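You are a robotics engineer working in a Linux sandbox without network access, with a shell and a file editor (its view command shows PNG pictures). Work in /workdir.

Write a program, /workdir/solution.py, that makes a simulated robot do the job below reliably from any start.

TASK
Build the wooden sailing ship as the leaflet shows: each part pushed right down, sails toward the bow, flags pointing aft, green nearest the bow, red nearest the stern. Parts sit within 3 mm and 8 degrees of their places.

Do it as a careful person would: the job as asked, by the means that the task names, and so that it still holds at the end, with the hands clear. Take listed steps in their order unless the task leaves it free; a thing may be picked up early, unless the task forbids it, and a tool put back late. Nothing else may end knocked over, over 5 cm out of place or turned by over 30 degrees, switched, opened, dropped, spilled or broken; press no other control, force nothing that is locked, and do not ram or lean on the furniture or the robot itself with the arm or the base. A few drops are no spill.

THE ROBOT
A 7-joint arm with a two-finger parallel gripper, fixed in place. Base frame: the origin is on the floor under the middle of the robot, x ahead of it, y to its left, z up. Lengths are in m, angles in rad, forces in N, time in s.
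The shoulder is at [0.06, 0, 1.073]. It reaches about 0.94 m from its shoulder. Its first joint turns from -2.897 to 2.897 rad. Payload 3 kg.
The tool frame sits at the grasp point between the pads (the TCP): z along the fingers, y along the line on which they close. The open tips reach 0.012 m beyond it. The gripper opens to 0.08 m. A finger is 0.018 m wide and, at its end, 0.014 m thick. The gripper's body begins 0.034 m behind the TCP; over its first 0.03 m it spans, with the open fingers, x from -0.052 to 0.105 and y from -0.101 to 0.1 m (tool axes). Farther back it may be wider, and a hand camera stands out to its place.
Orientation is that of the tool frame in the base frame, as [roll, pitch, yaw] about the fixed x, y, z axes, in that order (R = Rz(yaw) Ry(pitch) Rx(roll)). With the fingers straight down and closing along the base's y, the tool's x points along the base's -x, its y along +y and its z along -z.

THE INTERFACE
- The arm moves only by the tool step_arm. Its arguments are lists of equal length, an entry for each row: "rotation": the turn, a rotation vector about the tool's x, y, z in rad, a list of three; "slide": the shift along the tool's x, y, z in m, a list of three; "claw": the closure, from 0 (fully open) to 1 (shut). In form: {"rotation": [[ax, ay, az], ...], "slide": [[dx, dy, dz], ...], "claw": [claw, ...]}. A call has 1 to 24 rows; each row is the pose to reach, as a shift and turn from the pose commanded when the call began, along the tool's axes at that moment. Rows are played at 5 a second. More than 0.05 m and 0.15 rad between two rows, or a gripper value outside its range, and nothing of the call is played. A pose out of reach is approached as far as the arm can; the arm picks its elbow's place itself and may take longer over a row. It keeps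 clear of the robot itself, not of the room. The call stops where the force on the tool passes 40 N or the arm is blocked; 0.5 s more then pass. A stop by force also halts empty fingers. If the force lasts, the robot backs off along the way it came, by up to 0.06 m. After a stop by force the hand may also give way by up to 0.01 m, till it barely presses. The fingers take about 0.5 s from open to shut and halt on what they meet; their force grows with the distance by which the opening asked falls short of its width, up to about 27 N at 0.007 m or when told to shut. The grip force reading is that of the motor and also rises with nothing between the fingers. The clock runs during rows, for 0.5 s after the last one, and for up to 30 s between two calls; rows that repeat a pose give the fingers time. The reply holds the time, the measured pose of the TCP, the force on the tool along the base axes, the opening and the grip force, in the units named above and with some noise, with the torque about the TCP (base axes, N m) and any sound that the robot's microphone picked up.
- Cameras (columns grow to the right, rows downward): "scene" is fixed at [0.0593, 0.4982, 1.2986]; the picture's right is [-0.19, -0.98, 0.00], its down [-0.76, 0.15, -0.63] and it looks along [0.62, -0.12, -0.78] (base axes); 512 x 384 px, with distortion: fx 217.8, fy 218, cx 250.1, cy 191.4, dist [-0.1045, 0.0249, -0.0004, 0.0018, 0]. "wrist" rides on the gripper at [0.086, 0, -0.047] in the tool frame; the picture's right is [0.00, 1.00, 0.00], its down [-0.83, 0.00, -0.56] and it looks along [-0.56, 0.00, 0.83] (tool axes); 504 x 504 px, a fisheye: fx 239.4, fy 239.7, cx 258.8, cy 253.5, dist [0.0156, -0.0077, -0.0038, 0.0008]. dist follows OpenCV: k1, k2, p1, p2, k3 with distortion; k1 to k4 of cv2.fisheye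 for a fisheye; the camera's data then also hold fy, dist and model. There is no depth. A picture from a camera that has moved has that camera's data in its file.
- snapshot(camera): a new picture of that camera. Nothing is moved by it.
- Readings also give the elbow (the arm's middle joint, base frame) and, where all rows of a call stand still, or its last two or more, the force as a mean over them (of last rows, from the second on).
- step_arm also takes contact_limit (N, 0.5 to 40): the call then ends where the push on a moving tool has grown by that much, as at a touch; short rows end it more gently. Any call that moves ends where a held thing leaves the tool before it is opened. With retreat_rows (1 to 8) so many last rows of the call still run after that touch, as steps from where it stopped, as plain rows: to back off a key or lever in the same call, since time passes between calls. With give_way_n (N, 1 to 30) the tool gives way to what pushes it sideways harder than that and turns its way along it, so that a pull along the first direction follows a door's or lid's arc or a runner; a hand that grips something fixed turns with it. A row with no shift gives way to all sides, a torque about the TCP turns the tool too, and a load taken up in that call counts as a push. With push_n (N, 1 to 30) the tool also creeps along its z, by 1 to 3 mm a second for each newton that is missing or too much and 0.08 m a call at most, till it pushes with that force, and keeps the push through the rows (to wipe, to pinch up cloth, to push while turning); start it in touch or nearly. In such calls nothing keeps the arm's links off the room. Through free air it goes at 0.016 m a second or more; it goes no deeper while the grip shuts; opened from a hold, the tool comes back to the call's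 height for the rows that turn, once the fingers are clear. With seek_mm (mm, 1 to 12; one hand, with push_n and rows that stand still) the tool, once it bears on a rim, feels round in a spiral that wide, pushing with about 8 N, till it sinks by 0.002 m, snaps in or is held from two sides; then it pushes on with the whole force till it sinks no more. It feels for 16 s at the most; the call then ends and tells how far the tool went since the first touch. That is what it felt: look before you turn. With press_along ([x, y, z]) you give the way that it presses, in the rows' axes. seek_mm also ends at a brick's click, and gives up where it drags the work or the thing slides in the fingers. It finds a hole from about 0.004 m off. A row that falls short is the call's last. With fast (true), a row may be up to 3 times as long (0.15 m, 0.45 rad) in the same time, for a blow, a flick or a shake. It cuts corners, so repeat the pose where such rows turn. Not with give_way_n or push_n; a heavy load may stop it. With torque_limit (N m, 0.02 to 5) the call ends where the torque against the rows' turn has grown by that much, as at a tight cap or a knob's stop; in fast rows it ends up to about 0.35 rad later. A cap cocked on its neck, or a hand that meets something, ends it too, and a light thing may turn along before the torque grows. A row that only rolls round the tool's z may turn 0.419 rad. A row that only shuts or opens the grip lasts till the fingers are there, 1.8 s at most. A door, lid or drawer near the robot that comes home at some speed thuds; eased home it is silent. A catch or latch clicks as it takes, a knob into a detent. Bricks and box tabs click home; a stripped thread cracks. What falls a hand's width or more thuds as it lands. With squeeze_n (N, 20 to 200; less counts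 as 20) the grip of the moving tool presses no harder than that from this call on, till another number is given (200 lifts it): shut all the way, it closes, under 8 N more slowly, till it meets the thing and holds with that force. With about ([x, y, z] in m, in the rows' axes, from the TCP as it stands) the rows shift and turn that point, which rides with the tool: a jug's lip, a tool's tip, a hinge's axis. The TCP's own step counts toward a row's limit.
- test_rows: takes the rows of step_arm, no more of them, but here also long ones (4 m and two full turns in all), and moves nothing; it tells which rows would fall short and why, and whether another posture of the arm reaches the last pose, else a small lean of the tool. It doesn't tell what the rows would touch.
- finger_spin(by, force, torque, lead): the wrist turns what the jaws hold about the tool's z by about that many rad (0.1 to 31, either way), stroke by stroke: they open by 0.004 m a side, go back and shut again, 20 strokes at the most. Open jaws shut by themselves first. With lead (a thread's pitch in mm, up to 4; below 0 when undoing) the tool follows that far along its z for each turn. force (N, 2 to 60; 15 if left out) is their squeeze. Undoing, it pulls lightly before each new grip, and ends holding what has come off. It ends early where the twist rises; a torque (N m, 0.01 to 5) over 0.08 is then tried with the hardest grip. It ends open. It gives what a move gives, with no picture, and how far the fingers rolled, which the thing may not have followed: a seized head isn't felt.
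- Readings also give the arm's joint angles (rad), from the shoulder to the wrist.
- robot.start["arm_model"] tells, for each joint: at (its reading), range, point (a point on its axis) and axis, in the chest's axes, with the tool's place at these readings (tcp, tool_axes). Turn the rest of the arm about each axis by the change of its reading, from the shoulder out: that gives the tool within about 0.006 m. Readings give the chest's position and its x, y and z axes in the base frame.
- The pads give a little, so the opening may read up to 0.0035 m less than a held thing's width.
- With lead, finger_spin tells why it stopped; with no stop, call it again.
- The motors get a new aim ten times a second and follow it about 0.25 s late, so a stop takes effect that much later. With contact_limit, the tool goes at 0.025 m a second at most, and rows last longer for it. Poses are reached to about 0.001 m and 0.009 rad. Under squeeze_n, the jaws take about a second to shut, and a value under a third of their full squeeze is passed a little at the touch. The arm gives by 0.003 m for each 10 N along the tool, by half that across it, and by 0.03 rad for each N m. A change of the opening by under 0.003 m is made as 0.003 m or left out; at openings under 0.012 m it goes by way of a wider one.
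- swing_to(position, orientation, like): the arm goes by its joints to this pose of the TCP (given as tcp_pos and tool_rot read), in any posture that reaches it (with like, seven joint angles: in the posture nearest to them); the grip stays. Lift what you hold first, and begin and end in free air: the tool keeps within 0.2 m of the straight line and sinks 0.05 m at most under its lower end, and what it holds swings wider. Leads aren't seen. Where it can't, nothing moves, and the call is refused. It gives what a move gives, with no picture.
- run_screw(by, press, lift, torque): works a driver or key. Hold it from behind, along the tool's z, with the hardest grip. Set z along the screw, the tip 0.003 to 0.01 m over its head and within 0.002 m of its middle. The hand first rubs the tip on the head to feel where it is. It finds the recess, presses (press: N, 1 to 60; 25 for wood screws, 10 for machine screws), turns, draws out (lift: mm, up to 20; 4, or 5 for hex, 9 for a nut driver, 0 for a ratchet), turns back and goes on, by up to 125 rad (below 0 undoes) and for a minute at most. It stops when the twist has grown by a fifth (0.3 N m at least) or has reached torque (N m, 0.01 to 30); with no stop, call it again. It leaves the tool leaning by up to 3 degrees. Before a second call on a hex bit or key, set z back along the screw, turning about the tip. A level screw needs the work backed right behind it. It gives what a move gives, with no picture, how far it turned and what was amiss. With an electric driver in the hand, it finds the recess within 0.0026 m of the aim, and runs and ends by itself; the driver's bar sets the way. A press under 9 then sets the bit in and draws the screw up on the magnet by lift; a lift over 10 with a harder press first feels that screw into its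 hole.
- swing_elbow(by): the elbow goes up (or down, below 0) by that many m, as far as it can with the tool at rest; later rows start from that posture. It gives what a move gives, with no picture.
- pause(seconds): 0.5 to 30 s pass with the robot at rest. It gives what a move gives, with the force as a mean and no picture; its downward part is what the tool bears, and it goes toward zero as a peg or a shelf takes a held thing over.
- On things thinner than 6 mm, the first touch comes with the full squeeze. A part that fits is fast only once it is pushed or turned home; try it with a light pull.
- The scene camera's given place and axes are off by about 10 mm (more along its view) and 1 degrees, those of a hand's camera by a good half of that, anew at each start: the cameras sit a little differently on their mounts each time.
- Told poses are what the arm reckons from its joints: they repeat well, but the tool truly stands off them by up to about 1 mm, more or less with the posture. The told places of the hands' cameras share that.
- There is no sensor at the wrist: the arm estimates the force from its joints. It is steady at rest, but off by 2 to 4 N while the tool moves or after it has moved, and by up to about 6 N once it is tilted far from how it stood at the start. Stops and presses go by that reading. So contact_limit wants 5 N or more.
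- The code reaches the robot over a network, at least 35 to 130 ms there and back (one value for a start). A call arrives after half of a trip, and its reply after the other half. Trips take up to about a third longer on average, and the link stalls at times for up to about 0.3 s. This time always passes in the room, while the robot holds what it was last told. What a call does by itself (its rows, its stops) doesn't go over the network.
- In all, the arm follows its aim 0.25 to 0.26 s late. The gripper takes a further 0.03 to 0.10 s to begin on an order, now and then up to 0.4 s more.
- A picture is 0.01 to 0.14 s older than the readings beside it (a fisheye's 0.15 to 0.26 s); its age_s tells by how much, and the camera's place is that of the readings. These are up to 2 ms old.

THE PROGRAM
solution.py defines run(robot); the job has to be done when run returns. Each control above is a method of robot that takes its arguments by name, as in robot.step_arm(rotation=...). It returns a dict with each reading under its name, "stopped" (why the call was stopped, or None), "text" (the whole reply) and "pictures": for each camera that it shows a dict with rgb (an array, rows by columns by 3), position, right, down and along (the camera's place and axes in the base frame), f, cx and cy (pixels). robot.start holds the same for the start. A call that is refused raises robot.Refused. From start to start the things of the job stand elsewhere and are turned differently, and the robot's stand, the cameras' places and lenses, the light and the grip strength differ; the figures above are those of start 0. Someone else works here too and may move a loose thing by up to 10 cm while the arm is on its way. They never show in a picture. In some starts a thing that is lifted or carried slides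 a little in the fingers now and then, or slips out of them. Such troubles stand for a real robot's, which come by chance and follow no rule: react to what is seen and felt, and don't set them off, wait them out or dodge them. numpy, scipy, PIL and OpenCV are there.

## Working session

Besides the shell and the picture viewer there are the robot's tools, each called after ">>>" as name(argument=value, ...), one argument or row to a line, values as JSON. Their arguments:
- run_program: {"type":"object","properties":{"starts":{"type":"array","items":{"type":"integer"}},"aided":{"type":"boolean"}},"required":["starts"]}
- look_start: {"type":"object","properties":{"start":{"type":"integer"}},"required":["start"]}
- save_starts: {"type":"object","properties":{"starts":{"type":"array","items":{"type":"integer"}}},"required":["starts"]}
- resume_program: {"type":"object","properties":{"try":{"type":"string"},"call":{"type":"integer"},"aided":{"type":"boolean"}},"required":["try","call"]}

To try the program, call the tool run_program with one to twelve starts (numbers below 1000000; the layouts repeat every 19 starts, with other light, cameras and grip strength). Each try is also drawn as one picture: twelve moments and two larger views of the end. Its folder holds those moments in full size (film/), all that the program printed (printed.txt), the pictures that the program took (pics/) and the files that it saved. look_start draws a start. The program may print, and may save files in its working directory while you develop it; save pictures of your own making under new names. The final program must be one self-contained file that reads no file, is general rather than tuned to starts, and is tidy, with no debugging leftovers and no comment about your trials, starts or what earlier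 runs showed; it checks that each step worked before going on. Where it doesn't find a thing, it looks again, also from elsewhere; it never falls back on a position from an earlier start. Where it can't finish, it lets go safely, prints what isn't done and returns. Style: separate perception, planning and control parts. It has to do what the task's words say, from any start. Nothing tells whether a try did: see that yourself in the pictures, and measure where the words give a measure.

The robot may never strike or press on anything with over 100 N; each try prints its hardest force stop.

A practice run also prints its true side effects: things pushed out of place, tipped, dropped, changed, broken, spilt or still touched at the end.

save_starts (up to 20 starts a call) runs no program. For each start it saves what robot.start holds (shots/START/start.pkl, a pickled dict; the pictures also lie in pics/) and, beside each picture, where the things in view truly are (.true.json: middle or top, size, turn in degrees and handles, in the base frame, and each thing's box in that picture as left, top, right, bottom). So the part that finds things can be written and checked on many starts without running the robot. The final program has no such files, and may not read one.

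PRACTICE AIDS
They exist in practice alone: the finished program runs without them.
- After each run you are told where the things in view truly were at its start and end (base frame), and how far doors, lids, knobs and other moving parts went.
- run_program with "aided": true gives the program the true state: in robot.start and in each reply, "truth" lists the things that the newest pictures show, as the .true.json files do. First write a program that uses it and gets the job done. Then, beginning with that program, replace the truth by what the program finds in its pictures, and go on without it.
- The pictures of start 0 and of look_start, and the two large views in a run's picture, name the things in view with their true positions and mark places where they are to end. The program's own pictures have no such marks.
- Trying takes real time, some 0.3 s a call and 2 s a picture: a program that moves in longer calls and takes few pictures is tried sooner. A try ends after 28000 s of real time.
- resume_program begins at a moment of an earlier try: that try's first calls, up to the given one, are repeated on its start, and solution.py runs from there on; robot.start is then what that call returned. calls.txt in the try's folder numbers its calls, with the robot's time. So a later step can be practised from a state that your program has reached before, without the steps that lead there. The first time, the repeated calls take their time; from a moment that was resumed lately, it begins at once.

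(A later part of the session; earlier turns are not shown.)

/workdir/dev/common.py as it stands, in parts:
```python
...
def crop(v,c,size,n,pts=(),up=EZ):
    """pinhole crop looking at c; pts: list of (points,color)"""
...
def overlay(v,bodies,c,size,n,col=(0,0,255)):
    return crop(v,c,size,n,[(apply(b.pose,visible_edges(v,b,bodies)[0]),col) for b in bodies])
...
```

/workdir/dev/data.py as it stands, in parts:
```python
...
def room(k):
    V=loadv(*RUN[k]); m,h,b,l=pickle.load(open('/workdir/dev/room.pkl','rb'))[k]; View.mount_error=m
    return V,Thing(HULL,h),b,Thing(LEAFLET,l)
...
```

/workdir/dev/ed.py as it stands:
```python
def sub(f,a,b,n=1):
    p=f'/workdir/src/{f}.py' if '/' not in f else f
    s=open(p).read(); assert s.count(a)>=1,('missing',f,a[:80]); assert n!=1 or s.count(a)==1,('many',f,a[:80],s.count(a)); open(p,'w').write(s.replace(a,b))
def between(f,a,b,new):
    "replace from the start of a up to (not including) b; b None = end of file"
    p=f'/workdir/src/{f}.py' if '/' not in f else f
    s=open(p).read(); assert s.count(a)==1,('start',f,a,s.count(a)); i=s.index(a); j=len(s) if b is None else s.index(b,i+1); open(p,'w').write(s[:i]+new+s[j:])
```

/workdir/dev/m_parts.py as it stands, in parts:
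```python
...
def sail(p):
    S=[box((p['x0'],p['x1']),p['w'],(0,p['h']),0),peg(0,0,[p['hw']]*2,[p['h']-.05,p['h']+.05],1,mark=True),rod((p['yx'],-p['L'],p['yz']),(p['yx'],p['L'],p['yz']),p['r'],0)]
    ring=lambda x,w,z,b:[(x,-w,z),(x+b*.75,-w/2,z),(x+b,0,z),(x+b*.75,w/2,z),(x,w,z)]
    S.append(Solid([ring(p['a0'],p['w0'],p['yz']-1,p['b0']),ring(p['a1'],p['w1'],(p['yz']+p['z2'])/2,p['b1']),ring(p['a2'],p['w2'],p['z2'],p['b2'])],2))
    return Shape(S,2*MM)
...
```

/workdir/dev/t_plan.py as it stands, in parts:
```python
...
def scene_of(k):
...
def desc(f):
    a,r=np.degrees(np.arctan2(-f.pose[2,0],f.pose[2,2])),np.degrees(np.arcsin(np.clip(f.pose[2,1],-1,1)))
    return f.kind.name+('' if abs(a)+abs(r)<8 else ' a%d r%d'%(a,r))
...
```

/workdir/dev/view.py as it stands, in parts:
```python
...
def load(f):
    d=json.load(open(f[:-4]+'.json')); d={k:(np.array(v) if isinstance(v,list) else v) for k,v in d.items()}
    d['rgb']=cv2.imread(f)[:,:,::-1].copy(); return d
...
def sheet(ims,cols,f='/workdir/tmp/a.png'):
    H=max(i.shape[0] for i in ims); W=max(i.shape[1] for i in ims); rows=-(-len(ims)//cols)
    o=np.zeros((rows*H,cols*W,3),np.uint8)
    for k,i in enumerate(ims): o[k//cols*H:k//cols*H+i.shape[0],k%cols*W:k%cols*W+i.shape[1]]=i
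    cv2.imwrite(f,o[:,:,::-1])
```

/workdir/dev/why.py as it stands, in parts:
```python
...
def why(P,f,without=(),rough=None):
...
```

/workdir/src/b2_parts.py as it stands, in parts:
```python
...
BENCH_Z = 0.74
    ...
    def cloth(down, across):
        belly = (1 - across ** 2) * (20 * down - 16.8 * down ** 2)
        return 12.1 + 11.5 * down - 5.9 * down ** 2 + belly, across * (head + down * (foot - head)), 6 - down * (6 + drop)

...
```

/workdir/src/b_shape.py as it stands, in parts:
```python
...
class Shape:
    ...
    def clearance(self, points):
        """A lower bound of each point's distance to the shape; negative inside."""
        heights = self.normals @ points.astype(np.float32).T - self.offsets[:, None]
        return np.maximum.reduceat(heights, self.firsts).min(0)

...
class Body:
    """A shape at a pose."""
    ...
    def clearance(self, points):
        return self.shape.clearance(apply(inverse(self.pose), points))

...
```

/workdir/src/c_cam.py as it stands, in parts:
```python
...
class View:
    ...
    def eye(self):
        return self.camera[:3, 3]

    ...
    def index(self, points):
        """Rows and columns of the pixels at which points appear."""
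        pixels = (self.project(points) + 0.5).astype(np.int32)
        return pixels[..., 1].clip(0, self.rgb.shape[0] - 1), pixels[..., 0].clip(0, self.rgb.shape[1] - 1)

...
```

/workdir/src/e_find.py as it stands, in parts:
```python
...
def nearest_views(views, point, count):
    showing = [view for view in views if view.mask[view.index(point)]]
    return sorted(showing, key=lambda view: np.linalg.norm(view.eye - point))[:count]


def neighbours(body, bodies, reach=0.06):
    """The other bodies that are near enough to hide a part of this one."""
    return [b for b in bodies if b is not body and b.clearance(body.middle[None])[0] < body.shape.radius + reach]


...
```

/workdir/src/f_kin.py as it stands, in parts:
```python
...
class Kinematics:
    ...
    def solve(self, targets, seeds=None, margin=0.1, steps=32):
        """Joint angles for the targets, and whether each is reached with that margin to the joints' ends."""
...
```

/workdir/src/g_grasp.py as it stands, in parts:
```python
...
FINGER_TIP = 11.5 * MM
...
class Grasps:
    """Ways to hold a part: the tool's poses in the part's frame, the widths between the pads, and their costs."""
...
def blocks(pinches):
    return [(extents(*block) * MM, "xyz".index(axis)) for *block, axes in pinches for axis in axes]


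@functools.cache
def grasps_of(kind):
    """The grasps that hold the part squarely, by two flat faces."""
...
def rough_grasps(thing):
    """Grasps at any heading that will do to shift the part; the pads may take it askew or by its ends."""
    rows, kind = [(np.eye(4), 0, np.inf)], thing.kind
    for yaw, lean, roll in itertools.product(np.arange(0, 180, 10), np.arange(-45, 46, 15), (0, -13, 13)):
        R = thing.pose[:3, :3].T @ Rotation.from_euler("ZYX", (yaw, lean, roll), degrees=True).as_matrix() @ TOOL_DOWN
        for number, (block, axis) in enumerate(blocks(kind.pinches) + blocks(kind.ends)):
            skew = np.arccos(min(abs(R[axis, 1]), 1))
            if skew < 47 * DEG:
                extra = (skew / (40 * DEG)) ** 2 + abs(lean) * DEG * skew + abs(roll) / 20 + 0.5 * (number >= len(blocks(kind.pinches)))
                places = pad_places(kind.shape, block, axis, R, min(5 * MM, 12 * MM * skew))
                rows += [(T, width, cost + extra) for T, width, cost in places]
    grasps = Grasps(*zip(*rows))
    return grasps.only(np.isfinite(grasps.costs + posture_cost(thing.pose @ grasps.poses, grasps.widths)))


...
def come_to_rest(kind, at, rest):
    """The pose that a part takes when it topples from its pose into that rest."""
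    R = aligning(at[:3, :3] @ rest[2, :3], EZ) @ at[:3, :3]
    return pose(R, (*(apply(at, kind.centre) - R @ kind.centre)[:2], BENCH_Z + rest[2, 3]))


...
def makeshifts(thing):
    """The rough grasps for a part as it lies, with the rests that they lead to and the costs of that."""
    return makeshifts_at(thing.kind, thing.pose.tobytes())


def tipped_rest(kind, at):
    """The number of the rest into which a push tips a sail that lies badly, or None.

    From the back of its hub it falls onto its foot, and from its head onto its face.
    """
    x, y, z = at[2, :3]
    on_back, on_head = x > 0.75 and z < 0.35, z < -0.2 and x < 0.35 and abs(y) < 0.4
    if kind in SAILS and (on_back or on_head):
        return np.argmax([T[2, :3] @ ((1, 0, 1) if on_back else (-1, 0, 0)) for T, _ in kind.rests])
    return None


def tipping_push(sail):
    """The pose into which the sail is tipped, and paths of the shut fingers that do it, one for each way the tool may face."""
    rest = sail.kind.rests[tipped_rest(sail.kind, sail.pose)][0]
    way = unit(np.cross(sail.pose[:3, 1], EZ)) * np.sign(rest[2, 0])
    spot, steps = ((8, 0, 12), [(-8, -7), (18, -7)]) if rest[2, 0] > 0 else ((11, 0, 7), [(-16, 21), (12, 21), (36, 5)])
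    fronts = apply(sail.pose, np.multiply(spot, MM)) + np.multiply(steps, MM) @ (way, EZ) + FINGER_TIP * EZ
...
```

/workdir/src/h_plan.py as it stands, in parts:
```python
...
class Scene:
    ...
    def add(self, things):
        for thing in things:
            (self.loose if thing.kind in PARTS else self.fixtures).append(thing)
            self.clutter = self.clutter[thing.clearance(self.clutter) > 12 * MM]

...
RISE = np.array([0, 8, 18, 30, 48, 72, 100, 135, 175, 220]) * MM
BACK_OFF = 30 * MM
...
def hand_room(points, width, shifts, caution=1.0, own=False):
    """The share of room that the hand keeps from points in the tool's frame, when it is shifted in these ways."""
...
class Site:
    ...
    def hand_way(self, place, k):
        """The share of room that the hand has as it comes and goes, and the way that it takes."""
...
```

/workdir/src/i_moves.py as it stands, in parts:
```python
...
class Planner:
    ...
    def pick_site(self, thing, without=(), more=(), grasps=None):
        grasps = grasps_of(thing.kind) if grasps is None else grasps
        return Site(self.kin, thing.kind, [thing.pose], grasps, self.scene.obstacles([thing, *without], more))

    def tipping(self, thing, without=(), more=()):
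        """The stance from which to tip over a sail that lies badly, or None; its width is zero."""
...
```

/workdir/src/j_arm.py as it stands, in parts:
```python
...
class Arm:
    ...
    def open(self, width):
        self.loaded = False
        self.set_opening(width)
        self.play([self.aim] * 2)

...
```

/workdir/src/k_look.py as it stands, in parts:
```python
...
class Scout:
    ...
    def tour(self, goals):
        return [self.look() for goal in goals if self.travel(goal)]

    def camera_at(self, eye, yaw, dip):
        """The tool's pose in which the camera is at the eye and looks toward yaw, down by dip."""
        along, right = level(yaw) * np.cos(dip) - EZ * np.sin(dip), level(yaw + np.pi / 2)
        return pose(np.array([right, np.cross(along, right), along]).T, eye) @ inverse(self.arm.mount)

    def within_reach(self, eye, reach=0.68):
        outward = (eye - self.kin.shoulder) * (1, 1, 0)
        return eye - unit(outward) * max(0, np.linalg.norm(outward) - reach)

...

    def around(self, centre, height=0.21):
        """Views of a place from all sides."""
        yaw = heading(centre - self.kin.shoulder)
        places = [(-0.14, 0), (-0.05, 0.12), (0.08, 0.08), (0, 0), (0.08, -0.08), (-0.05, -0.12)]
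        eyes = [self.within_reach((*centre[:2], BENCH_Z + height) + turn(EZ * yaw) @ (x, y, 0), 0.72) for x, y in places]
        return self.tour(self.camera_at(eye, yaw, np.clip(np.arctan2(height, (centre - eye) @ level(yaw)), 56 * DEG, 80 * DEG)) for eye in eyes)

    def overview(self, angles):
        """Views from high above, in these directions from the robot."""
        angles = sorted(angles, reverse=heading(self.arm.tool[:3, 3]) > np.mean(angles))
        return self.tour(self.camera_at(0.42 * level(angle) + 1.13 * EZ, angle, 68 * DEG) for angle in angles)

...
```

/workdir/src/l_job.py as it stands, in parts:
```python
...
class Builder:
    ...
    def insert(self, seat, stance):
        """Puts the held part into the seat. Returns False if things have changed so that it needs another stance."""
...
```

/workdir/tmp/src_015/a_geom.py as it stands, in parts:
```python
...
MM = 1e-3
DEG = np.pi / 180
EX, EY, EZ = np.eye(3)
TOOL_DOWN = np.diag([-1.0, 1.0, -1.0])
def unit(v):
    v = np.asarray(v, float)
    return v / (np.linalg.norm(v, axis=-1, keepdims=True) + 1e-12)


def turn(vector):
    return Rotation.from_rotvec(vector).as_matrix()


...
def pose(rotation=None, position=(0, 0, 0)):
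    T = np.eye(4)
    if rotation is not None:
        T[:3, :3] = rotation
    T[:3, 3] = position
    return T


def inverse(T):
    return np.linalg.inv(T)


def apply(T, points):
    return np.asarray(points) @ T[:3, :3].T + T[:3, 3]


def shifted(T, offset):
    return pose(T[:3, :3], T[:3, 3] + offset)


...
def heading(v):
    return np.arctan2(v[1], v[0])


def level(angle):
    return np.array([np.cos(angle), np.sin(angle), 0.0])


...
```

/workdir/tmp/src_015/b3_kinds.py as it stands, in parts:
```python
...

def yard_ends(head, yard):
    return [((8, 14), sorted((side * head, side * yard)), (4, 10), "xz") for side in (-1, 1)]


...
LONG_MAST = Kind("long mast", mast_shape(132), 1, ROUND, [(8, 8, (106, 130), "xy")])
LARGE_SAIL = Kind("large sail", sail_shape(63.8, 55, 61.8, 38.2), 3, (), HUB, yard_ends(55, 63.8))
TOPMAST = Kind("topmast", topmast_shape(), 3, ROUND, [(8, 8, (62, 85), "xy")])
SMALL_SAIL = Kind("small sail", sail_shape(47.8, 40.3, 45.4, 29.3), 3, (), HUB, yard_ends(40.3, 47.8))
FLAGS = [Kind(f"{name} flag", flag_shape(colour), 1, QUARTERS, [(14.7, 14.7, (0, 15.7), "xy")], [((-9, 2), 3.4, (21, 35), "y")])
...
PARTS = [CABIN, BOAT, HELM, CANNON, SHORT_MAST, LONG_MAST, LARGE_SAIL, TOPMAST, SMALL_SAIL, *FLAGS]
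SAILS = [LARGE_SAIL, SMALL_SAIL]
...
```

```bash
cd /workdir; export OMP_NUM_THREADS=1; cat dev/view.py dev/common.py | head -90; cat dev/data.py
```

```text
import numpy as np, cv2, json, glob
def load(f):
    d=json.load(open(f[:-4]+'.json')); d={k:(np.array(v) if isinstance(v,list) else v) for k,v in d.items()}
    d['rgb']=cv2.imread(f)[:,:,::-1].copy(); return d
def pics(run,cam='wrist'):
    g=glob.glob(f'/workdir/runs/{run:03d}_*')[0]
    return [load(f) for f in sorted(glob.glob(f'{g}/pics/*_{cam}.png'),key=lambda s:int(s.split('/')[-1].split('_')[0]))]
def proj(c,P):
    Q=(np.asarray(P,float)-c['position'])@np.array([c['right'],c['down'],c['along']]).T
    k=c['dist']
    if c['model']=='fisheye':
        r=np.hypot(Q[...,0],Q[...,1])+1e-12; t=np.arctan2(r,Q[...,2]); t2=t*t
        s=t*(1+t2*(k[0]+t2*(k[1]+t2*(k[2]+t2*k[3]))))/r
        x,y=Q[...,0]*s,Q[...,1]*s
    else:
        x0,y0=Q[...,0]/Q[...,2],Q[...,1]/Q[...,2]; r2=x0*x0+y0*y0; s=1+r2*(k[0]+r2*(k[1]+r2*k[4]))
        x=x0*s+2*k[2]*x0*y0+k[3]*(r2+2*x0*x0); y=y0*s+k[2]*(r2+2*y0*y0)+2*k[3]*x0*y0
    return np.stack([c['f']*x+c['cx'],c['fy']*y+c['cy']],-1)
def plane(c,o,u,v,w,h,res):
    a,b=np.meshgrid((np.arange(int(w/res))+.5)*res-w/2,(np.arange(int(h/res))+.5)*res-h/2)
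    uv=proj(c,np.asarray(o)+a[...,None]*np.asarray(u)+b[...,None]*np.asarray(v)).astype(np.float32)
    return cv2.remap(c['rgb'],uv[...,0],uv[...,1],cv2.INTER_CUBIC)
def facing(c,t,w,h,n,up=(0,0,1)):
    a=np.asarray(t)-c['position']; a/=np.linalg.norm(a); r=np.cross(a,up); r/=np.linalg.norm(r)
    return plane(c,t,r,np.cross(a,r),w,h,w/n)
def bright(im,g=None):
    g=g or 235/np.percentile(im,97); return np.clip(255*(im*g/255.)**0.8,0,255).astype(np.uint8)
def sheet(ims,cols,f='/workdir/tmp/a.png'):
    H=max(i.shape[0] for i in ims); W=max(i.shape[1] for i in ims); rows=-(-len(ims)//cols)
    o=np.zeros((rows*H,cols*W,3),np.uint8)
    for k,i in enumerate(ims): o[k//cols*H:k//cols*H+i.shape[0],k%cols*W:k%cols*W+i.shape[1]]=i
    cv2.imwrite(f,o[:,:,::-1])
import pickle,glob,sys,time,json
sys.path.insert(0,'/workdir/dev')
for f in ['a_geom','b_shape','b2_parts','b3_kinds','c_cam','d_fit','e_find','e2_room','e3_track','f_kin','g_grasp','h_plan','i_moves']:
    if glob.glob(f'/workdir/src/{f}.py'): exec(compile(open(f'/workdir/src/{f}.py').read(),f'/workdir/src/{f}.py','exec'))
import view as vw
CAM=pose(Rotation.from_matrix(np.array([[0,1,0],[-0.8275,0,-0.5615],[-0.5615,0,0.8275]]).T).as_matrix(),(0.086,0,-0.047))
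def loadv(run,start):
    d=pickle.load(open(f'/workdir/runs/{run:03d}_start{start}/views.pkl','rb')); out=[]
    for x in d['views']:
        v=View(x['pic'],x['tool'],x['opening']); v.tag=x['tag']; v.truth=x.get('truth'); v.joints=x['joints']; out.append(v)
    return out
def loadp(run):
    out=[]
    for p in vw.pics(run)[1:]:
        v=View(p,None,0.08); v.tool=v.told@inverse(CAM); out.append(v)
    return out
def truths(V):
    seen={}
    for v in V:
        for t in v.truth or []: seen[(t['name'],tuple(t['centre']))]=t
    return list(seen.values())
def ortho(v,T,w,h,res):
    a,b=np.meshgrid((np.arange(int(w/res))+.5)*res-w/2,h/2-(np.arange(int(h/res))+.5)*res)
    uv=v.project(apply(T,np.stack([a,b,0*a],-1))).astype(np.float32)
    return cv2.remap(v.rgb,uv,None,cv2.INTER_CUBIC)
def crop(v,c,size,n,pts=(),up=EZ):
    """pinhole crop looking at c; pts: list of (points,color)"""
    e=v.camera[:3,3]; a=unit(c-e); r=unit(np.cross(a,up if abs(a@up)<0.995 else v.camera[:3,1])); u=np.cross(r,a)
    im=vw.bright(ortho(v,pose(np.array([r,u,-a]).T,c),size,size,size/n*0.9999)).copy(); D=np.linalg.norm(c-e)
    for P,col in pts:
        Q=P-e; k=D/(Q@a)*n/size
        for x,y in zip(Q@r*k+n/2-.5,-(Q@u)*k+n/2-.5):
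            if abs(x)<1e4 and abs(y)<1e4: cv2.circle(im,(int(x*16),int(y*16)),12,col,-1,cv2.LINE_AA,4)
    return im
def overlay(v,bodies,c,size,n,col=(0,0,255)):
    return crop(v,c,size,n,[(apply(b.pose,visible_edges(v,b,bodies)[0]),col) for b in bodies])
def shape_fit(make,par,free,items,reaches=(4,3,2,2,1.5),mount=False,spread=None,lam=1.0):
    """items: list of [pose, views, others]; refines par[free] and poses"""
    for reach in reaches:
        sh=make(par); D=[]
        for k in free:
            p2=dict(par); p2[k]+=1e-3; s2=make(p2)
            D.append((s2.edge_points-sh.edge_points)/1e-3 if s2.edge_points.shape==sh.edge_points.shape else 0*sh.edge_points)
        D=np.array(D).reshape(len(free),-1,3) if free else np.zeros((0,len(sh.edge_points),3)); tree=cKDTree(sh.edge_points); n=len(free)+6*len(items)+6
        sp=spread if spread is not None else [.01]*3+[.2]*3
        A=np.diag([lam]*len(free)+list(1/np.square(sp))*len(items)+([1e4]*3+[1e3]*3 if mount else [1e16]*6)); b=np.zeros(n); st=[0,0,0]
        bodies=[Body(sh,it[0]) for it in items]
        for i,(B,it) in enumerate(zip(bodies,items)):
            for v in it[1]:
                m=EdgeMatch(v,B,it[2],reach)
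                if not len(m.points): continue
                w,g,o,wt=m.terms(reach*0.6); idx=tree.query(m.points)[1]
                J=np.zeros((len(w),n)); J[:,:len(free)]=np.einsum('knc,nc->nk',D[:,idx],g@B.pose[:3,:3])
                J[:,len(free)+6*i:len(free)+6*i+6]=twist_jacobian(w,g,B.middle); cam=v.camera
                J[:,-6:]=-twist_jacobian(apply(inverse(cam),w),g@cam[:3,:3],0)
                A+=(J.T*wt)@J; b+=(J.T*wt)@o; st[0]+=(wt*o*o).sum(); st[1]+=wt.sum(); st[2]+=m.weight.sum()
        x=np.linalg.solve(A,b)
        for k,d in zip(free,x): par[k]+=d
from common import *
import os
RUN={3:(8,3),9:(8,9)}
for s in (19,20,21,23,24,25,26,27,29): RUN[s%19]=(11,s)
for s in range(30,38): RUN[s%19]=(12,s)
HULLS=HULL.shape
def hull_truth(V):
    h=[t for t in truths(V) if t['name']=='ship hull'][0]
    return upright_at(*h['centre'][:2],h['yaw'])@pose(None,(-0.024,0,0))
def layout(k):
    V=loadv(*RUN[k]); f='/workdir/dev/sets.pkl'
    D=pickle.load(open(f,'rb')) if os.path.exists(f) else {}
    if k not in D:
        View.mount_error=np.eye(4); h=Body(HULLS,hull_truth(V)); s=calibrate(h,tagged(V,'calib'))
        D[k]=(View.mount_error,h.pose,s); pickle.dump(D,open(f,'wb'))
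    View.mount_error=D[k][0]
    return V,Body(HULLS,D[k][1]),D[k][2]
def mosaic(V,h,w=1.15,d=0.62,res=0.0015,z=0.755):
    c=h.pose[:3,3]; ang=np.round(heading(c)/DEG/45)*45*DEG; n=level(ang); t=np.cross(n,EZ)
    a,b=np.meshgrid(np.arange(-w/2,w/2,res),np.arange(0.22,0.22-d,-res))
    P=(c*[1,1,0]+z*EZ+a[...,None]*t+b[...,None]*n).reshape(-1,3)
    best=np.full(len(P),9.); out=np.zeros((len(P),3),np.uint8)
    for v in V:
        dist=np.linalg.norm((P-v.camera[:3,3])[:,:2],axis=1); i=np.flatnonzero((dist<best)&(dist<0.4)); i=i[v.shows(P[i])]
        out[i]=sample(v.rgb,v.project(P[i])); best[i]=dist[i]
    return out.reshape(*a.shape,3)
SH={'ship cabin':cabin_shape(),'lifeboat':boat_shape(),'ship helm':helm_shape(),'model cannon':cannon_shape(),'short mast':mast_shape(112),'long mast':mast_shape(132),
 'topmast':topmast_shape(),'large sail':sail_shape(63.8,55,61.8,38.2),'small sail':sail_shape(47.8,40.3,45.4,29.3),'red flag':flag_shape(RED),'green flag':flag_shape(GREEN),'yellow flag':flag_shape(YELLOW)}
def true_bodies(V):
    out=[]
    for t in truths(V):
        if t['name'] in SH:
            sh=SH[t['name']]; tilt={43:-43,51:-51,90:90,180:180,0:0}.get(t['tilt'])
            if tilt is None: continue
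            R=turn(EZ*t['yaw']*DEG)@turn(EY*tilt*DEG)
            b=Body(sh,pose(R,np.array(t['centre'])-R@sh.middle)); b.name=t['name']; b.tilt=t['tilt']
            if all(np.linalg.norm(b.middle-o.middle)>0.005 for o in out): out.append(b)
    return out
def nearest(V,p,n):
    V=[v for v in V if v.shows(p[None])[0]]
    return sorted(V,key=lambda v:np.linalg.norm(v.camera[:3,3]-p))[:n]
def bench_corner(h):
    c=h.pose[:3,3]; ang=np.round(heading(c)/DEG/45)*45*DEG
    return pose(turn(EZ*(ang-np.pi/2)),c*[1,1,0]+0.74*EZ)@pose(None,(-0.65,-0.4,0))
EDGE={}
def edge_of(k):
    r,s=RUN[k]; w=open(f'/workdir/runs/{r:03d}_start{s}/printed.txt').read().split()
    if 'edge' in w: i=w.index('edge'); return float(w[i+1])*DEG,float(w[i+2])
def corner_of(k,h):
    ang,off=edge_of(k); R=turn(EZ*(ang-np.pi/2)); s0=(h.pose[:3,3]@R)[0]
    return pose(R,R@(s0-0.62,off-0.02,0.74))
def label(T,t):
    m=t.middle; x=min(T,key=lambda x:np.linalg.norm(m-x['centre'])); d=np.linalg.norm(m-x['centre'])
    return (x['name']+':%.0f'%(d*1e3)) if d<0.02 else '%.2f,%.2f'%tuple(m[:2])
def room(k):
    V=loadv(*RUN[k]); m,h,b,l=pickle.load(open('/workdir/dev/room.pkl','rb'))[k]; View.mount_error=m
    return V,Thing(HULL,h),b,Thing(LEAFLET,l)
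KN={x.name:x for x in RACKS+PARTS}
def volume_of(k,V,h,b,L,fresh=False):
    f=f'/workdir/tmp/vol_{k}.npz'; x=apply(inverse(b),h.pose[:3,3])[0]; c=b@pose(None,(x-0.62,-0.066,0)); S=tagged(V,'survey')+tagged(V,'calib')
    if os.path.exists(f) and not fresh:
        vol=Volume.__new__(Volume); d=np.load(f); vol.evidence=d['e']; vol.frame=d['f']; vol.unframe=np.linalg.inv(vol.frame); vol.counts=np.array(vol.evidence.shape[1:])
    else:
        vol=Volume(b,(x-0.66,-0.066,0),(x+0.66,0.59,0.15),S,[h]); vol.erase(h); vol.erase(L); np.savez_compressed(f,e=vol.evidence,f=vol.frame)
    return vol
def found(k): return [Thing(KN[n],p) for n,p,m in pickle.load(open(f'/workdir/tmp/found_{k}.pkl','rb'))]
```

```bash
cd /workdir; export OMP_NUM_THREADS=1; cat > tmp/q4.py <<'E'
import sys; sys.path.insert(0,'/workdir/dev')
from why import *
sc,P=scene_of(1); V,h,b,l=room(1)
f=[t for t in sc.loose if t.kind is LARGE_SAIL and t.pose[2,2]<0][0]
near=sc.clutter[np.linalg.norm(sc.clutter-f.middle,axis=1)<0.3]
vs=nearest_views(V,f.middle,5)
vw.sheet([crop(v,f.middle,0.45,450,[(near[::3],(255,0,0))] if n%2 else []) for v in (vs[0],vs[3]) for n in (0,1)],2)
E
python tmp/q4.py
```

```text
(no output)
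```

View /workdir/tmp/a.png

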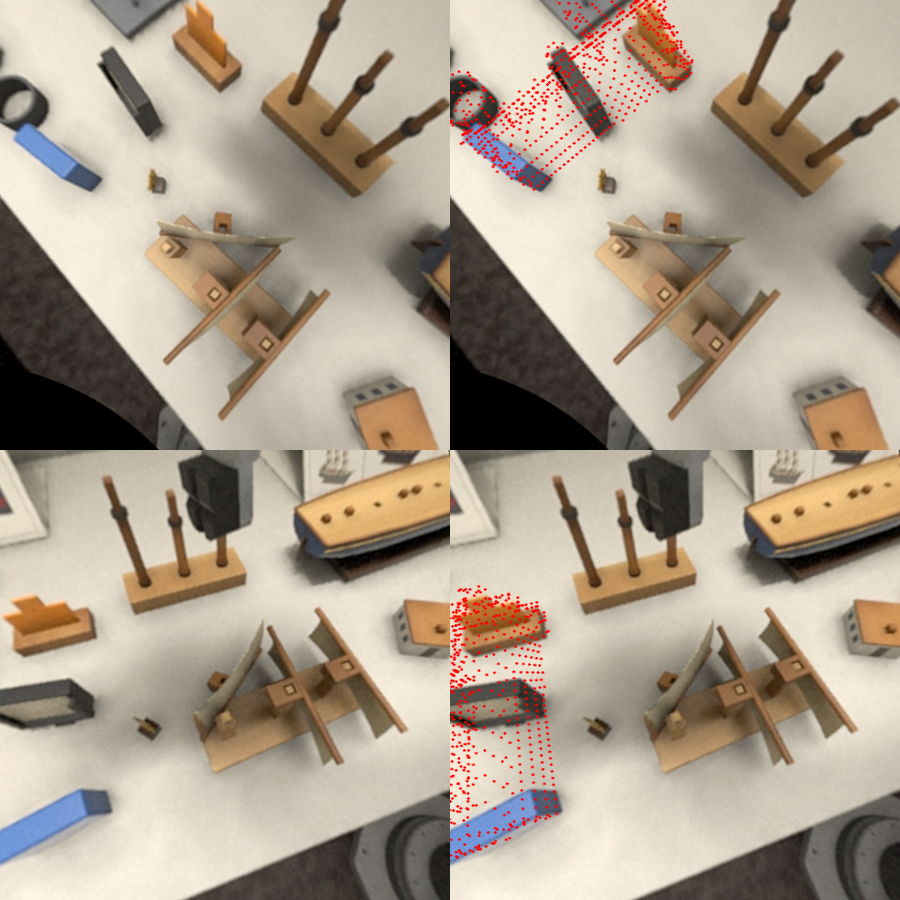

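```bash
cd /workdir; export OMP_NUM_THREADS=1; python - <<'E'
import json,glob
seen=set()
for f in glob.glob('shots/*/pics/*.true.json')+glob.glob('shots/*/*.true.json'):
    d=json.load(open(f)); 
    for t in (d if isinstance(d,list) else d.get('things',[])):
        if 'sail' in t['name']:
            k=(t['name'],tuple(t.get('size',())),t.get('tilt'),t['centre'][2])
            if k not in seen: seen.add(k); print(k)
E
cat src/b_shape.py | sed -n '/^class Shape/,/^class Body/p'
```

```text
('large sail', (0.041, 0.128, 0.053), 51, 0.747)
('small sail', (0.041, 0.096, 0.043), 43, 0.748)
('large sail', (0.041, 0.128, 0.053), 44, 0.757)
('small sail', (0.041, 0.096, 0.043), 0, 0.779)
('large sail', (0.041, 0.128, 0.053), 0, 0.784)
('small sail', (0.041, 0.096, 0.043), 27, 0.754)
('small sail', (0.041, 0.096, 0.043), 180, 0.761)
('small sail', (0.041, 0.096, 0.043), 90, 0.761)
('large sail', (0.041, 0.128, 0.053), 90, 0.761)
('small sail', (0.041, 0.096, 0.043), 20, 0.756)
('large sail', (0.041, 0.128, 0.053), 56, 0.75)
('large sail', (0.041, 0.128, 0.053), 7, 0.785)
('large sail', (0.041, 0.128, 0.053), 180, 0.766)
('large sail', (0.041, 0.128, 0.053), 163, 0.772)
('large sail', (0.041, 0.128, 0.053), 37, 0.754)
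class Shape:
    """Solids with points along their edges and on their surface.

    Marks (holes, windows) are only seen and hide nothing; hems are further lines that show as edges;
    guards are further points to keep clear of.
    """

    def __init__(self, solids, spacing=1.5 * MM, hems=(), guards=()):
        self.solids, self.spacing, self.guards = solids, spacing, np.reshape(guards, (-1, 3)) * MM
        bulk = [s for s in solids if not s.mark]
        self.normals = np.concatenate([s.normals for s in bulk]).astype(np.float32)
        self.offsets = np.concatenate([s.offsets for s in bulk]).astype(np.float32)
        self.firsts = np.cumsum([0] + [len(s.offsets) for s in bulk[:-1]])
        self.corners = np.concatenate([s.corners for s in bulk])
        self.outmost = self.corners[ConvexHull(self.corners).vertices]
        self.middle, self.size = (self.corners.min(0) + self.corners.max(0)) / 2, np.ptp(self.corners, axis=0)
        self.radius = np.linalg.norm(self.corners - self.middle, axis=1).max()
        self._sample_edges(hems)
        self._sample_skin()

    def _sample_edges(self, hems):
        edges = [edge for solid in self.solids if solid.outlined for edge in solid.edges()]
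        edges += [(a, b, EZ, -EZ) for hem in hems for a, b in itertools.pairwise(np.array(hem) * MM)]
        rows = []
        for a, b, left, right in edges:
            length = np.linalg.norm(b - a)
            if length > 0.8 * MM:
                count = max(1, int(length / self.spacing + 0.37))
                rows += [(a + (b - a) * (k + 0.5) / count, unit(b - a), left, right) for k in range(count)]
        rows = np.array(rows).reshape(-1, 4, 3)
        self.edge_points, self.edge_tangents, self.edge_left, self.edge_right = rows.transpose(1, 0, 2)
        self.edge_sharp = np.sum(self.edge_left * self.edge_right, 1) < 0.6

    def _sample_skin(self):
        rng = np.random.default_rng(0)
        skins = [s.skin(self.spacing, rng) for s in self.solids]
        points, normals = (np.concatenate(x) for x in zip(*skins))
        materials = np.repeat([s.material for s in self.solids], [len(p) for p, _ in skins])
        outside = self.clearance(points + 0.1 * MM * normals) > 0
        for solid in self.solids:
            if solid.mark:
                under = (points @ solid.normals.T - solid.offsets).max(1) < 0.3 * MM
                outside &= ~under | (materials == solid.material)
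        order = rng.permutation(np.flatnonzero(outside))
        self.skin_points, self.skin_normals, self.skin_materials = points[order], normals[order], materials[order]

    def rough(self):
        """Corners, edges and skin, thinned out to points about 3 mm apart."""
        points = np.concatenate([self.guards, self.corners, self.edge_points, self.skin_points])
        return points[np.unique(np.round(points / (3 * MM)), axis=0, return_index=True)[1]]

    def clearance(self, points):
        """A lower bound of each point's distance to the shape; negative inside."""
        heights = self.normals @ points.astype(np.float32).T - self.offsets[:, None]
        return np.maximum.reduceat(heights, self.firsts).min(0)

    def hides(self, eye, points, grow=0.0):
        """Whether the shape, grown by so much, stands between the eye and each point."""
        rays = eye - points
        share = np.clip(np.sum((self.middle - points) * rays, 1) / np.sum(rays * rays, 1), 0, 1)
        near = np.linalg.norm(points + share[:, None] * rays - self.middle, axis=1) < self.radius + 2 * abs(grow)
        hidden = np.zeros(len(points), bool)
        if near.any():
            start = self.normals @ points[near].astype(np.float32).T - self.offsets[:, None] - np.float32(grow)
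            rate = self.normals @ rays[near].astype(np.float32).T
            rate[rate == 0] = 1e-9
            crossing = -start / rate
            enter = np.maximum.reduceat(np.where(rate < 0, crossing, 0), self.firsts)
            leave = np.minimum.reduceat(np.where(rate > 0, crossing, 1), self.firsts)
            hidden[near] = (np.maximum(enter, 0) < np.minimum(leave, 1)).any(0)
        return hidden


class Body:
```

```bash
cd /workdir; export OMP_NUM_THREADS=1; python - <<'E'
import sys; sys.path.insert(0,'dev')
from ed import *
between('g_grasp','def tipped_rest(kind, at):','@functools.cache\ndef regrasp_tables','''def tipped_rest(kind, at):
    """For a sail that stands on the back of its hub, the number of the rest into which a push tips it; else None."""
    if kind in SAILS and at[2, 0] > 0.75 and at[2, 2] < 0.35:
        return np.argmax([T[2, :3] @ (1, 0, 1) for T, _ in kind.rests])
    return None


def tipping_push(sail):
    """The pose into which the sail is tipped, and paths of the shut fingers that do it, one for each way the tool may face."""
    way = unit(np.cross(sail.pose[:3, 1], EZ))
    fronts = apply(sail.pose, np.multiply((8, 0, 12), MM)) + np.outer((-8, 18), way) * MM + (FINGER_TIP - 7 * MM) * EZ
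    paths = [[pose(turn(EZ * (heading(way) + angle * DEG)) @ TOOL_DOWN, front - way * half * MM) for front in fronts]
             for angle, half in ((0, 9), (180, 9), (90, 13), (270, 13))]
    return come_to_rest(sail.kind, shifted(sail.pose, 0.015 * way), sail.kind.rests[tipped_rest(sail.kind, sail.pose)][0]), paths


''')
sub('b3_kinds','''def yard_ends(head, yard):
    return [((8, 14), sorted((side * head, side * yard)), (4, 10), "xz") for side in (-1, 1)]
''','''def sail_ends(head, yard, drop):
    """The ends of the yard and the foot of the cloth."""
    return [((8, 14), sorted((side * head, side * yard)), (4, 10), "xz") for side in (-1, 1)] + [((6, 23), 30, (-drop, 12 - drop), "x")]
''')
sub('b3_kinds','yard_ends(55, 63.8)','sail_ends(55, 63.8, 38.2)'); sub('b3_kinds','yard_ends(40.3, 47.8)','sail_ends(40.3, 47.8, 29.3)')
between('k_look','    def around(self, centre, height=0.21):','    def overview','''    def aimed_at(self, centre, eye, yaw):
        """The tool's pose for a view of the centre from the eye, or from as near to there as the arm reaches."""
        eyes = [self.within_reach(eye, reach) for reach in np.arange(0.72, 0.45, -0.03)]
        dips = [np.arctan2(eye[2] - BENCH_Z, (centre - eye) @ level(yaw)) for eye in eyes]
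        tools = [self.camera_at(eye, yaw, np.clip(dip, 48 * DEG, 80 * DEG)) for eye, dip in zip(eyes, dips)]
        return tools[self.kin.solve(tools, margin=0.2)[1].argmax()]

    def around(self, centre, height=0.21):
        """Views of a place from all sides."""
        yaw = heading(centre - self.kin.shoulder)
        places = [(-0.14, 0), (-0.05, 0.12), (0.08, 0.08), (0, 0), (0.08, -0.08), (-0.05, -0.12)]
        return self.tour(self.aimed_at(centre, (*centre[:2], BENCH_Z + height) + turn(EZ * yaw) @ (x, y, 0), yaw) for x, y in places)

''')
E
cat > tmp/q5.py <<'E'
import sys; sys.path.insert(0,'/workdir/dev')
from why import *
ims=[]
for k in (9,16):
    sc,P=scene_of(k); V,h,b,l=room(k)
    f=[t for t in sc.loose if t.kind in SAILS and t.pose[2,0]>0.95][0]
    fallen,paths=tipping_push(f)
    print(k,desc(f),[(t.kind.name,round(1e3*Body(f.shape,fallen).clearance(apply(t.pose,t.shape.rough)).min())) for t in neighbours(f,sc.things,0.03)],P.tipping(f))
    for v in nearest_views(V,f.middle,3)[::2]: ims.append(overlay(v,[f],f.middle,0.25,400))
vw.sheet(ims,2)
E
python tmp/q5.py; timeout 500 python dev/t_plan.py "[1]"
```

```text
9 large sail a-90 r0 [('rack of the large sails', 13), ('large sail', 28), ('large sail', 45)] None
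16 small sail a-90 r0 [('rack of the small sails', 0), ('red flag', 22), ('topmast', 21), ('small sail', 40)] None
1 t54 24 regrasp helm w23-> 6.8 t12; regrasp large sail a-165 r8 w18-> a179 r-2 16.8 t6; regrasp large sail a179 r-2 w20-> a89 r0 11.3 t7; large sail a89 r0 direct 3.8; regrasp small sail a-43 r0 w18-> a-42 r0 6.0 t5
```

View /workdir/tmp/a.png

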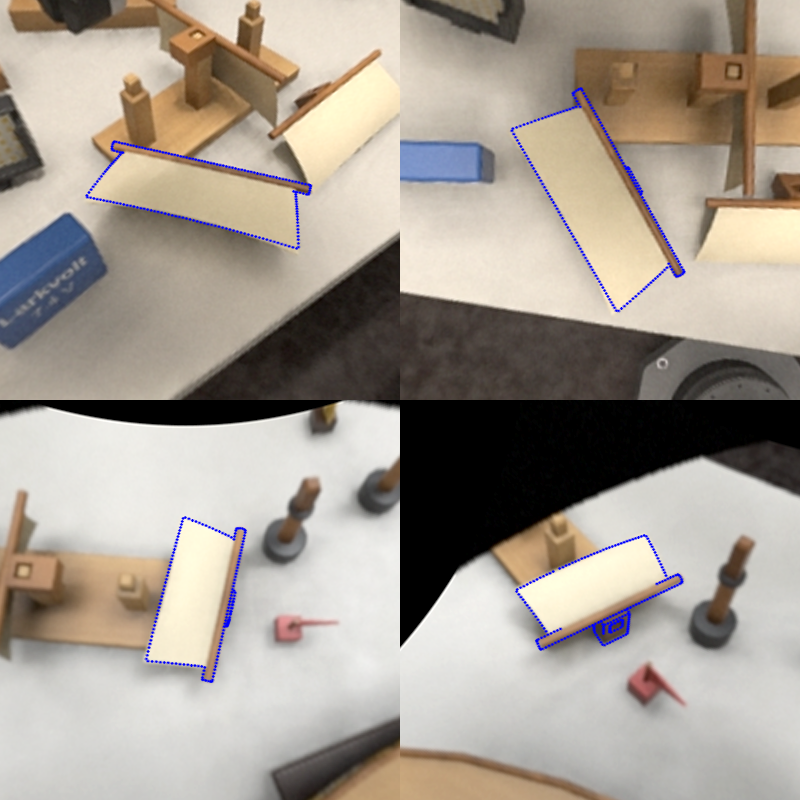

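```bash
cd /workdir; export OMP_NUM_THREADS=1; python - <<'E'
import sys; sys.path.insert(0,'dev')
from ed import *
sub('g_grasp','''                extra = (skew / (40 * DEG)) ** 2 + abs(lean) * DEG * skew + abs(roll) / 20 + 0.5 * (number >= len(blocks(kind.pinches)))
''','''                swing = skew * np.linalg.norm(kind.firm - block.mean(1), axis=1).max()
                extra = (skew / (45 * DEG)) ** 2 + (swing / 0.035) ** 2 + abs(lean) * DEG * skew + abs(roll) / 20
                extra += 0.5 * (number >= len(blocks(kind.pinches)))
''')
E
cat > tmp/q6.py <<'E'
import sys; sys.path.insert(0,'/workdir/dev')
from why import *
for k in eval(sys.argv[1]):
    sc,P=scene_of(k)
    f=[t for t in sc.loose if t.kind in SAILS and t.pose[2,0]>0.75 and t.pose[2,2]<.35][0]
    sc.loose=[t for t in sc.loose if t is f or PARTS.index(t.kind)>PARTS.index(f.kind)]
    print(k,desc(f),P.tipping(f))
    g,rests,costs=makeshifts(f); site=P.pick_site(f,grasps=g); c=site.costs(range(len(g)))[0]; tot=c+g.costs+costs.min(1)
    print(len(g),np.isfinite(c).sum())
    for n in np.argsort(tot)[:6]: print('  %.1f g%.1f s%.1f l%.1f'%(tot[n],g.costs[n],c[n],costs[n].min()),(g.poses[n,:3,3]*1e3).round(),'z',g.poses[n,:3,2].round(2),'y',g.poses[n,:3,1].round(2),'w%.0f'%(g.widths[n]*1e3))
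    for n in np.argsort(g.costs)[:6]: print('  -- g%.1f s%.1f l%.1f'%(g.costs[n],c[n],costs[n].min()),(g.poses[n,:3,3]*1e3).round(),'z',g.poses[n,:3,2].round(2),'y',g.poses[n,:3,1].round(2),'w%.0f'%(g.widths[n]*1e3))
E
python tmp/q6.py "[9,16,5]"
```

```text
9 large sail a-90 r0 None
426 165
  9.4 g8.5 s0.1 l0.7 [11. 64. 10.] z [-0.97 -0.2  -0.14] y [ 0.    0.57 -0.82] w20
  9.4 g8.5 s0.1 l0.7 [12. 65. 11.] z [-0.97 -0.2  -0.14] y [ 0.    0.57 -0.82] w20
  9.4 g8.5 s0.1 l0.7 [13. 65. 11.] z [-0.97 -0.2  -0.14] y [ 0.    0.57 -0.82] w20
  9.4 g8.6 s0.1 l0.7 [14. 65. 11.] z [-0.97 -0.2  -0.14] y [ 0.    0.57 -0.82] w20
  9.5 g8.5 s0.2 l0.7 [11. 64. 10.] z [-0.97 -0.2  -0.14] y [-0.   -0.57  0.82] w20
  9.5 g8.5 s0.2 l0.7 [12. 65. 11.] z [-0.97 -0.2  -0.14] y [-0.   -0.57  0.82] w20
  -- g1.5 sinf l0.5 [-2. -1. 17.] z [-0.71  0.06 -0.7 ] y [-0.01 -1.   -0.08] w21
  -- g7.2 sinf l0.9 [ 11. -65.   9.] z [-0.94  0.34  0.1 ] y [0.23 0.37 0.9 ] w20
  -- g7.2 sinf l0.9 [ 11. -65.   9.] z [-0.94  0.34  0.1 ] y [-0.23 -0.37 -0.9 ] w20
  -- g7.2 sinf l0.9 [ 12. -65.   9.] z [-0.94  0.34  0.1 ] y [0.23 0.37 0.9 ] w20
  -- g7.2 sinf l0.9 [ 12. -65.   9.] z [-0.94  0.34  0.1 ] y [-0.23 -0.37 -0.9 ] w20
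  -- g7.2 sinf l0.9 [ 13. -66.   9.] z [-0.94  0.34  0.1 ] y [-0.23 -0.37 -0.9 ] w20
16 small sail a-90 r0 None
292 157
  7.4 g7.3 s0.0 l0.1 [ 14. -49.  11.] z [-1. -0.  0.] y [0.   0.63 0.78] w19
  7.4 g7.3 s0.0 l0.1 [ 14. -49.  11.] z [-1. -0.  0.] y [-0.   -0.63 -0.78] w19
  7.5 g7.3 s0.0 l0.1 [ 15. -49.  11.] z [-1. -0.  0.] y [0.   0.63 0.78] w19
  7.5 g7.3 s0.0 l0.1 [ 15. -49.  11.] z [-1. -0.  0.] y [-0.   -0.63 -0.78] w19
  7.5 g7.3 s0.0 l0.1 [ 12. -49.  11.] z [-1. -0.  0.] y [0.   0.63 0.78] w19
  7.5 g7.3 s0.0 l0.1 [ 12. -49.  11.] z [-1. -0.  0.] y [-0.   -0.63 -0.78] w19
  -- g1.1 sinf l0.3 [-0. -0. 16.] z [-0.71  0.02 -0.71] y [ 0.   -1.   -0.02] w19
  -- g1.4 sinf l0.3 [ 1. -0. 17.] z [-0.71  0.02 -0.71] y [ 0.   -1.   -0.02] w19
  -- g1.5 sinf l0.4 [-1. -0. 17.] z [-0.87  0.01 -0.5 ] y [ 0.   -1.   -0.02] w19
  -- g1.5 sinf l0.4 [-1. -0. 17.] z [-0.87  0.01 -0.5 ] y [-0.    1.    0.02] w19
  -- g1.7 sinf l0.3 [ 2. -0. 18.] z [-0.71  0.02 -0.71] y [ 0.   -1.   -0.02] w19
  -- g1.9 sinf l0.4 [ 0. -0. 18.] z [-0.87  0.01 -0.5 ] y [ 0.   -1.   -0.02] w19
5 small sail a-90 r32 None
473 335
  5.6 g5.4 s0.0 l0.2 [ 9. 49. 10.] z [-0.84 -0.54  0.01] y [-0.25  0.38 -0.89] w20
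  5.6 g5.4 s0.0 l0.2 [10. 50. 10.] z [-0.84 -0.54  0.01] y [-0.25  0.38 -0.89] w20
  5.6 g5.4 s0.0 l0.2 [11. 51. 10.] z [-0.84 -0.54  0.01] y [-0.25  0.38 -0.89] w20
  5.9 g5.5 s0.1 l0.3 [ 8. 48. 10.] z [-0.69 -0.71 -0.11] y [ 0.25 -0.38  0.89] w20
  5.9 g5.5 s0.1 l0.3 [ 8. 48. 10.] z [-0.69 -0.71 -0.11] y [-0.25  0.38 -0.89] w20
  5.9 g5.5 s0.1 l0.3 [ 9. 49. 10.] z [-0.69 -0.71 -0.11] y [ 0.25 -0.38  0.89] w20
  -- g3.9 sinf l1.3 [-1.  7. 15.] z [-0.45 -0.62 -0.64] y [ 0.5  -0.77  0.4 ] w41
  -- g4.2 sinf l1.3 [-5.  5. 16.] z [-0.45 -0.62 -0.64] y [ 0.5  -0.77  0.4 ] w41
  -- g4.3 sinf l2.7 [-0.  7. 16.] z [-0.48 -0.53 -0.69] y [ 0.35 -0.84  0.4 ] w39
  -- g4.3 sinf l1.3 [-0.  7. 15.] z [-0.45 -0.62 -0.64] y [ 0.5  -0.77  0.4 ] w41
  -- g4.9 sinf l1.3 [ 3.  9. 14.] z [-0.45 -0.62 -0.64] y [ 0.5  -0.77  0.4 ] w41
  -- g4.9 sinf l1.3 [ 3.  9. 14.] z [-0.45 -0.62 -0.64] y [ 0.5  -0.77  0.4 ] w41
```

```bash
cd /workdir; export OMP_NUM_THREADS=1; cat > tmp/q7.py <<'E'
import sys; sys.path.insert(0,'/workdir/dev')
from why import *
for k in eval(sys.argv[1]):
    sc,P=scene_of(k)
    f=[t for t in sc.loose if t.kind in SAILS and t.pose[2,0]>0.75 and t.pose[2,2]<.35][0]
    sc.loose=[t for t in sc.loose if t is f or PARTS.index(t.kind)>PARTS.index(f.kind)]
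    print(k,why(P,f))
    site=P.pick_site(f); g=site.grasps; ok=np.where(np.isfinite(site.bounds[0]))[0]; J,OK=P.kin.solve(site.tools[0,ok])
    for n,o in list(zip(ok,OK))[::3]:
        own=apply(inverse(g.poses[n]),f.shape.rough); up=site.tools[0,n][2,:3]; shifts=np.r_[np.outer((0.3,0.65),-BACK_OFF*EZ),np.outer(RISE,up)-BACK_OFF*EZ]
        print('  g%.1f'%g.costs[n],o,(g.poses[n,:3,3]*1e3).round(),'z',g.poses[n,:3,2].round(2),'cam up' if up[0]>0 else 'cam down','way %.2f own %.2f %.2f'%(site.hand_way(0,n)[0],hand_room(own,g.widths[n],np.outer(RISE[1:6],up),own=True),hand_room(own,g.widths[n],shifts[2:8],own=True)))
    fallen,paths=tipping_push(f)
    for path in paths:
        gr=Grasps(inverse(f.pose)@np.array(path),*np.zeros((2,2))); s=P.pick_site(f,grasps=gr); print('  push',[round(s.hand_way(0,i)[0],2) for i in (0,1)],P.kin.solve(np.array(path))[1], why(P,f,(),gr)[-120:])
E
python tmp/q7.py "[9,16]"
```

```text
9 large sail a-90 r0 at [467. 169.] yaw 29 r0.66 n19 [('rack of the large sails:link,rack of the large sails:palm', 19)]
  g1.6 True [ 2.  0. 18.] z [-0.71  0.   -0.71] cam up way -2.69 own -2.89 1.00
  g0.8 True [-1.  0. 15.] z [-0.71  0.   -0.71] cam up way -2.74 own -2.89 1.00
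  g1.0 True [-1.  0. 16.] z [-0.81  0.   -0.59] cam up way -1.74 own -2.17 1.00
  g1.5 True [-0.  0. 17.] z [-0.89  0.   -0.45] cam down way -2.05 own -1.56 1.00
  g1.2 True [-1.  0. 17.] z [-0.89  0.   -0.45] cam up way -2.06 own -1.56 1.00
  g2.0 True [-0.  0. 18.] z [-0.95  0.   -0.31] cam down way -2.37 own -1.14 1.00
  g1.8 True [-2.  0. 17.] z [-0.95  0.   -0.31] cam up way -2.49 own -1.14 1.00
  push [np.float32(-0.9), np.float32(-0.45)] [ True  True] 0 at [467. 169.] yaw 29 r0.66 n2 [('rack of the large sails:palm', 1), ('clutter:palm,rack of the large sails:palm', 1)]
  push [np.float32(-0.9), np.float32(-0.45)] [ True  True] 0 at [467. 169.] yaw 29 r0.66 n2 [('rack of the large sails:palm', 1), ('clutter:palm,rack of the large sails:palm', 1)]
  push [np.float32(-0.9), np.float32(-0.39)] [ True  True] large sail a-90 r0 at [467. 169.] yaw 29 r0.66 n2 [('rack of the large sails:palm', 2)]
  push [np.float32(-0.9), np.float32(-0.39)] [ True  True] large sail a-90 r0 at [467. 169.] yaw 29 r0.66 n2 [('rack of the large sails:palm', 2)]
16 small sail a-90 r0 at [ 134. -149.] yaw -34 r0.62 n13 [('hull:link,hull:palm,red flag:link,red flag:palm', 5), ('hull:palm,red flag:palm', 4), ('hull:palm', 4)]
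  g1.6 True [ 2.  0. 18.] z [-0.71  0.   -0.71] cam up way -2.65 own -2.87 1.00
  g1.6 True [ 1.  0. 17.] z [-0.81  0.   -0.59] cam up way -1.90 own -2.15 1.00
  g1.8 True [ 1.  0. 18.] z [-0.89  0.   -0.45] cam up way -1.23 own -1.54 1.00
  g2.5 True [ 1.  0. 18.] z [-0.95  0.   -0.31] cam down way -0.66 own -1.12 1.00
  g2.0 True [-0.  0. 18.] z [-0.95  0.   -0.31] cam up way -0.66 own -1.12 1.00
  push [np.float32(0.13), 1] [ True  True] small sail a-90 r0 at [ 134. -149.] yaw -34 r0.62 n2 [('ok', 2)]
  push [np.float32(0.13), 1] [ True  True] small sail a-90 r0 at [ 134. -149.] yaw -34 r0.62 n2 [('ok', 2)]
  push [np.float32(-1.59), np.float32(0.02)] [ True  True] small sail a-90 r0 at [ 134. -149.] yaw -34 r0.62 n2 [('red flag:finger', 1), ('ok', 1)]
  push [np.float32(-1.59), np.float32(0.02)] [ True  True] small sail a-90 r0 at [ 134. -149.] yaw -34 r0.62 n2 [('red flag:finger', 1), ('ok', 1)]
```

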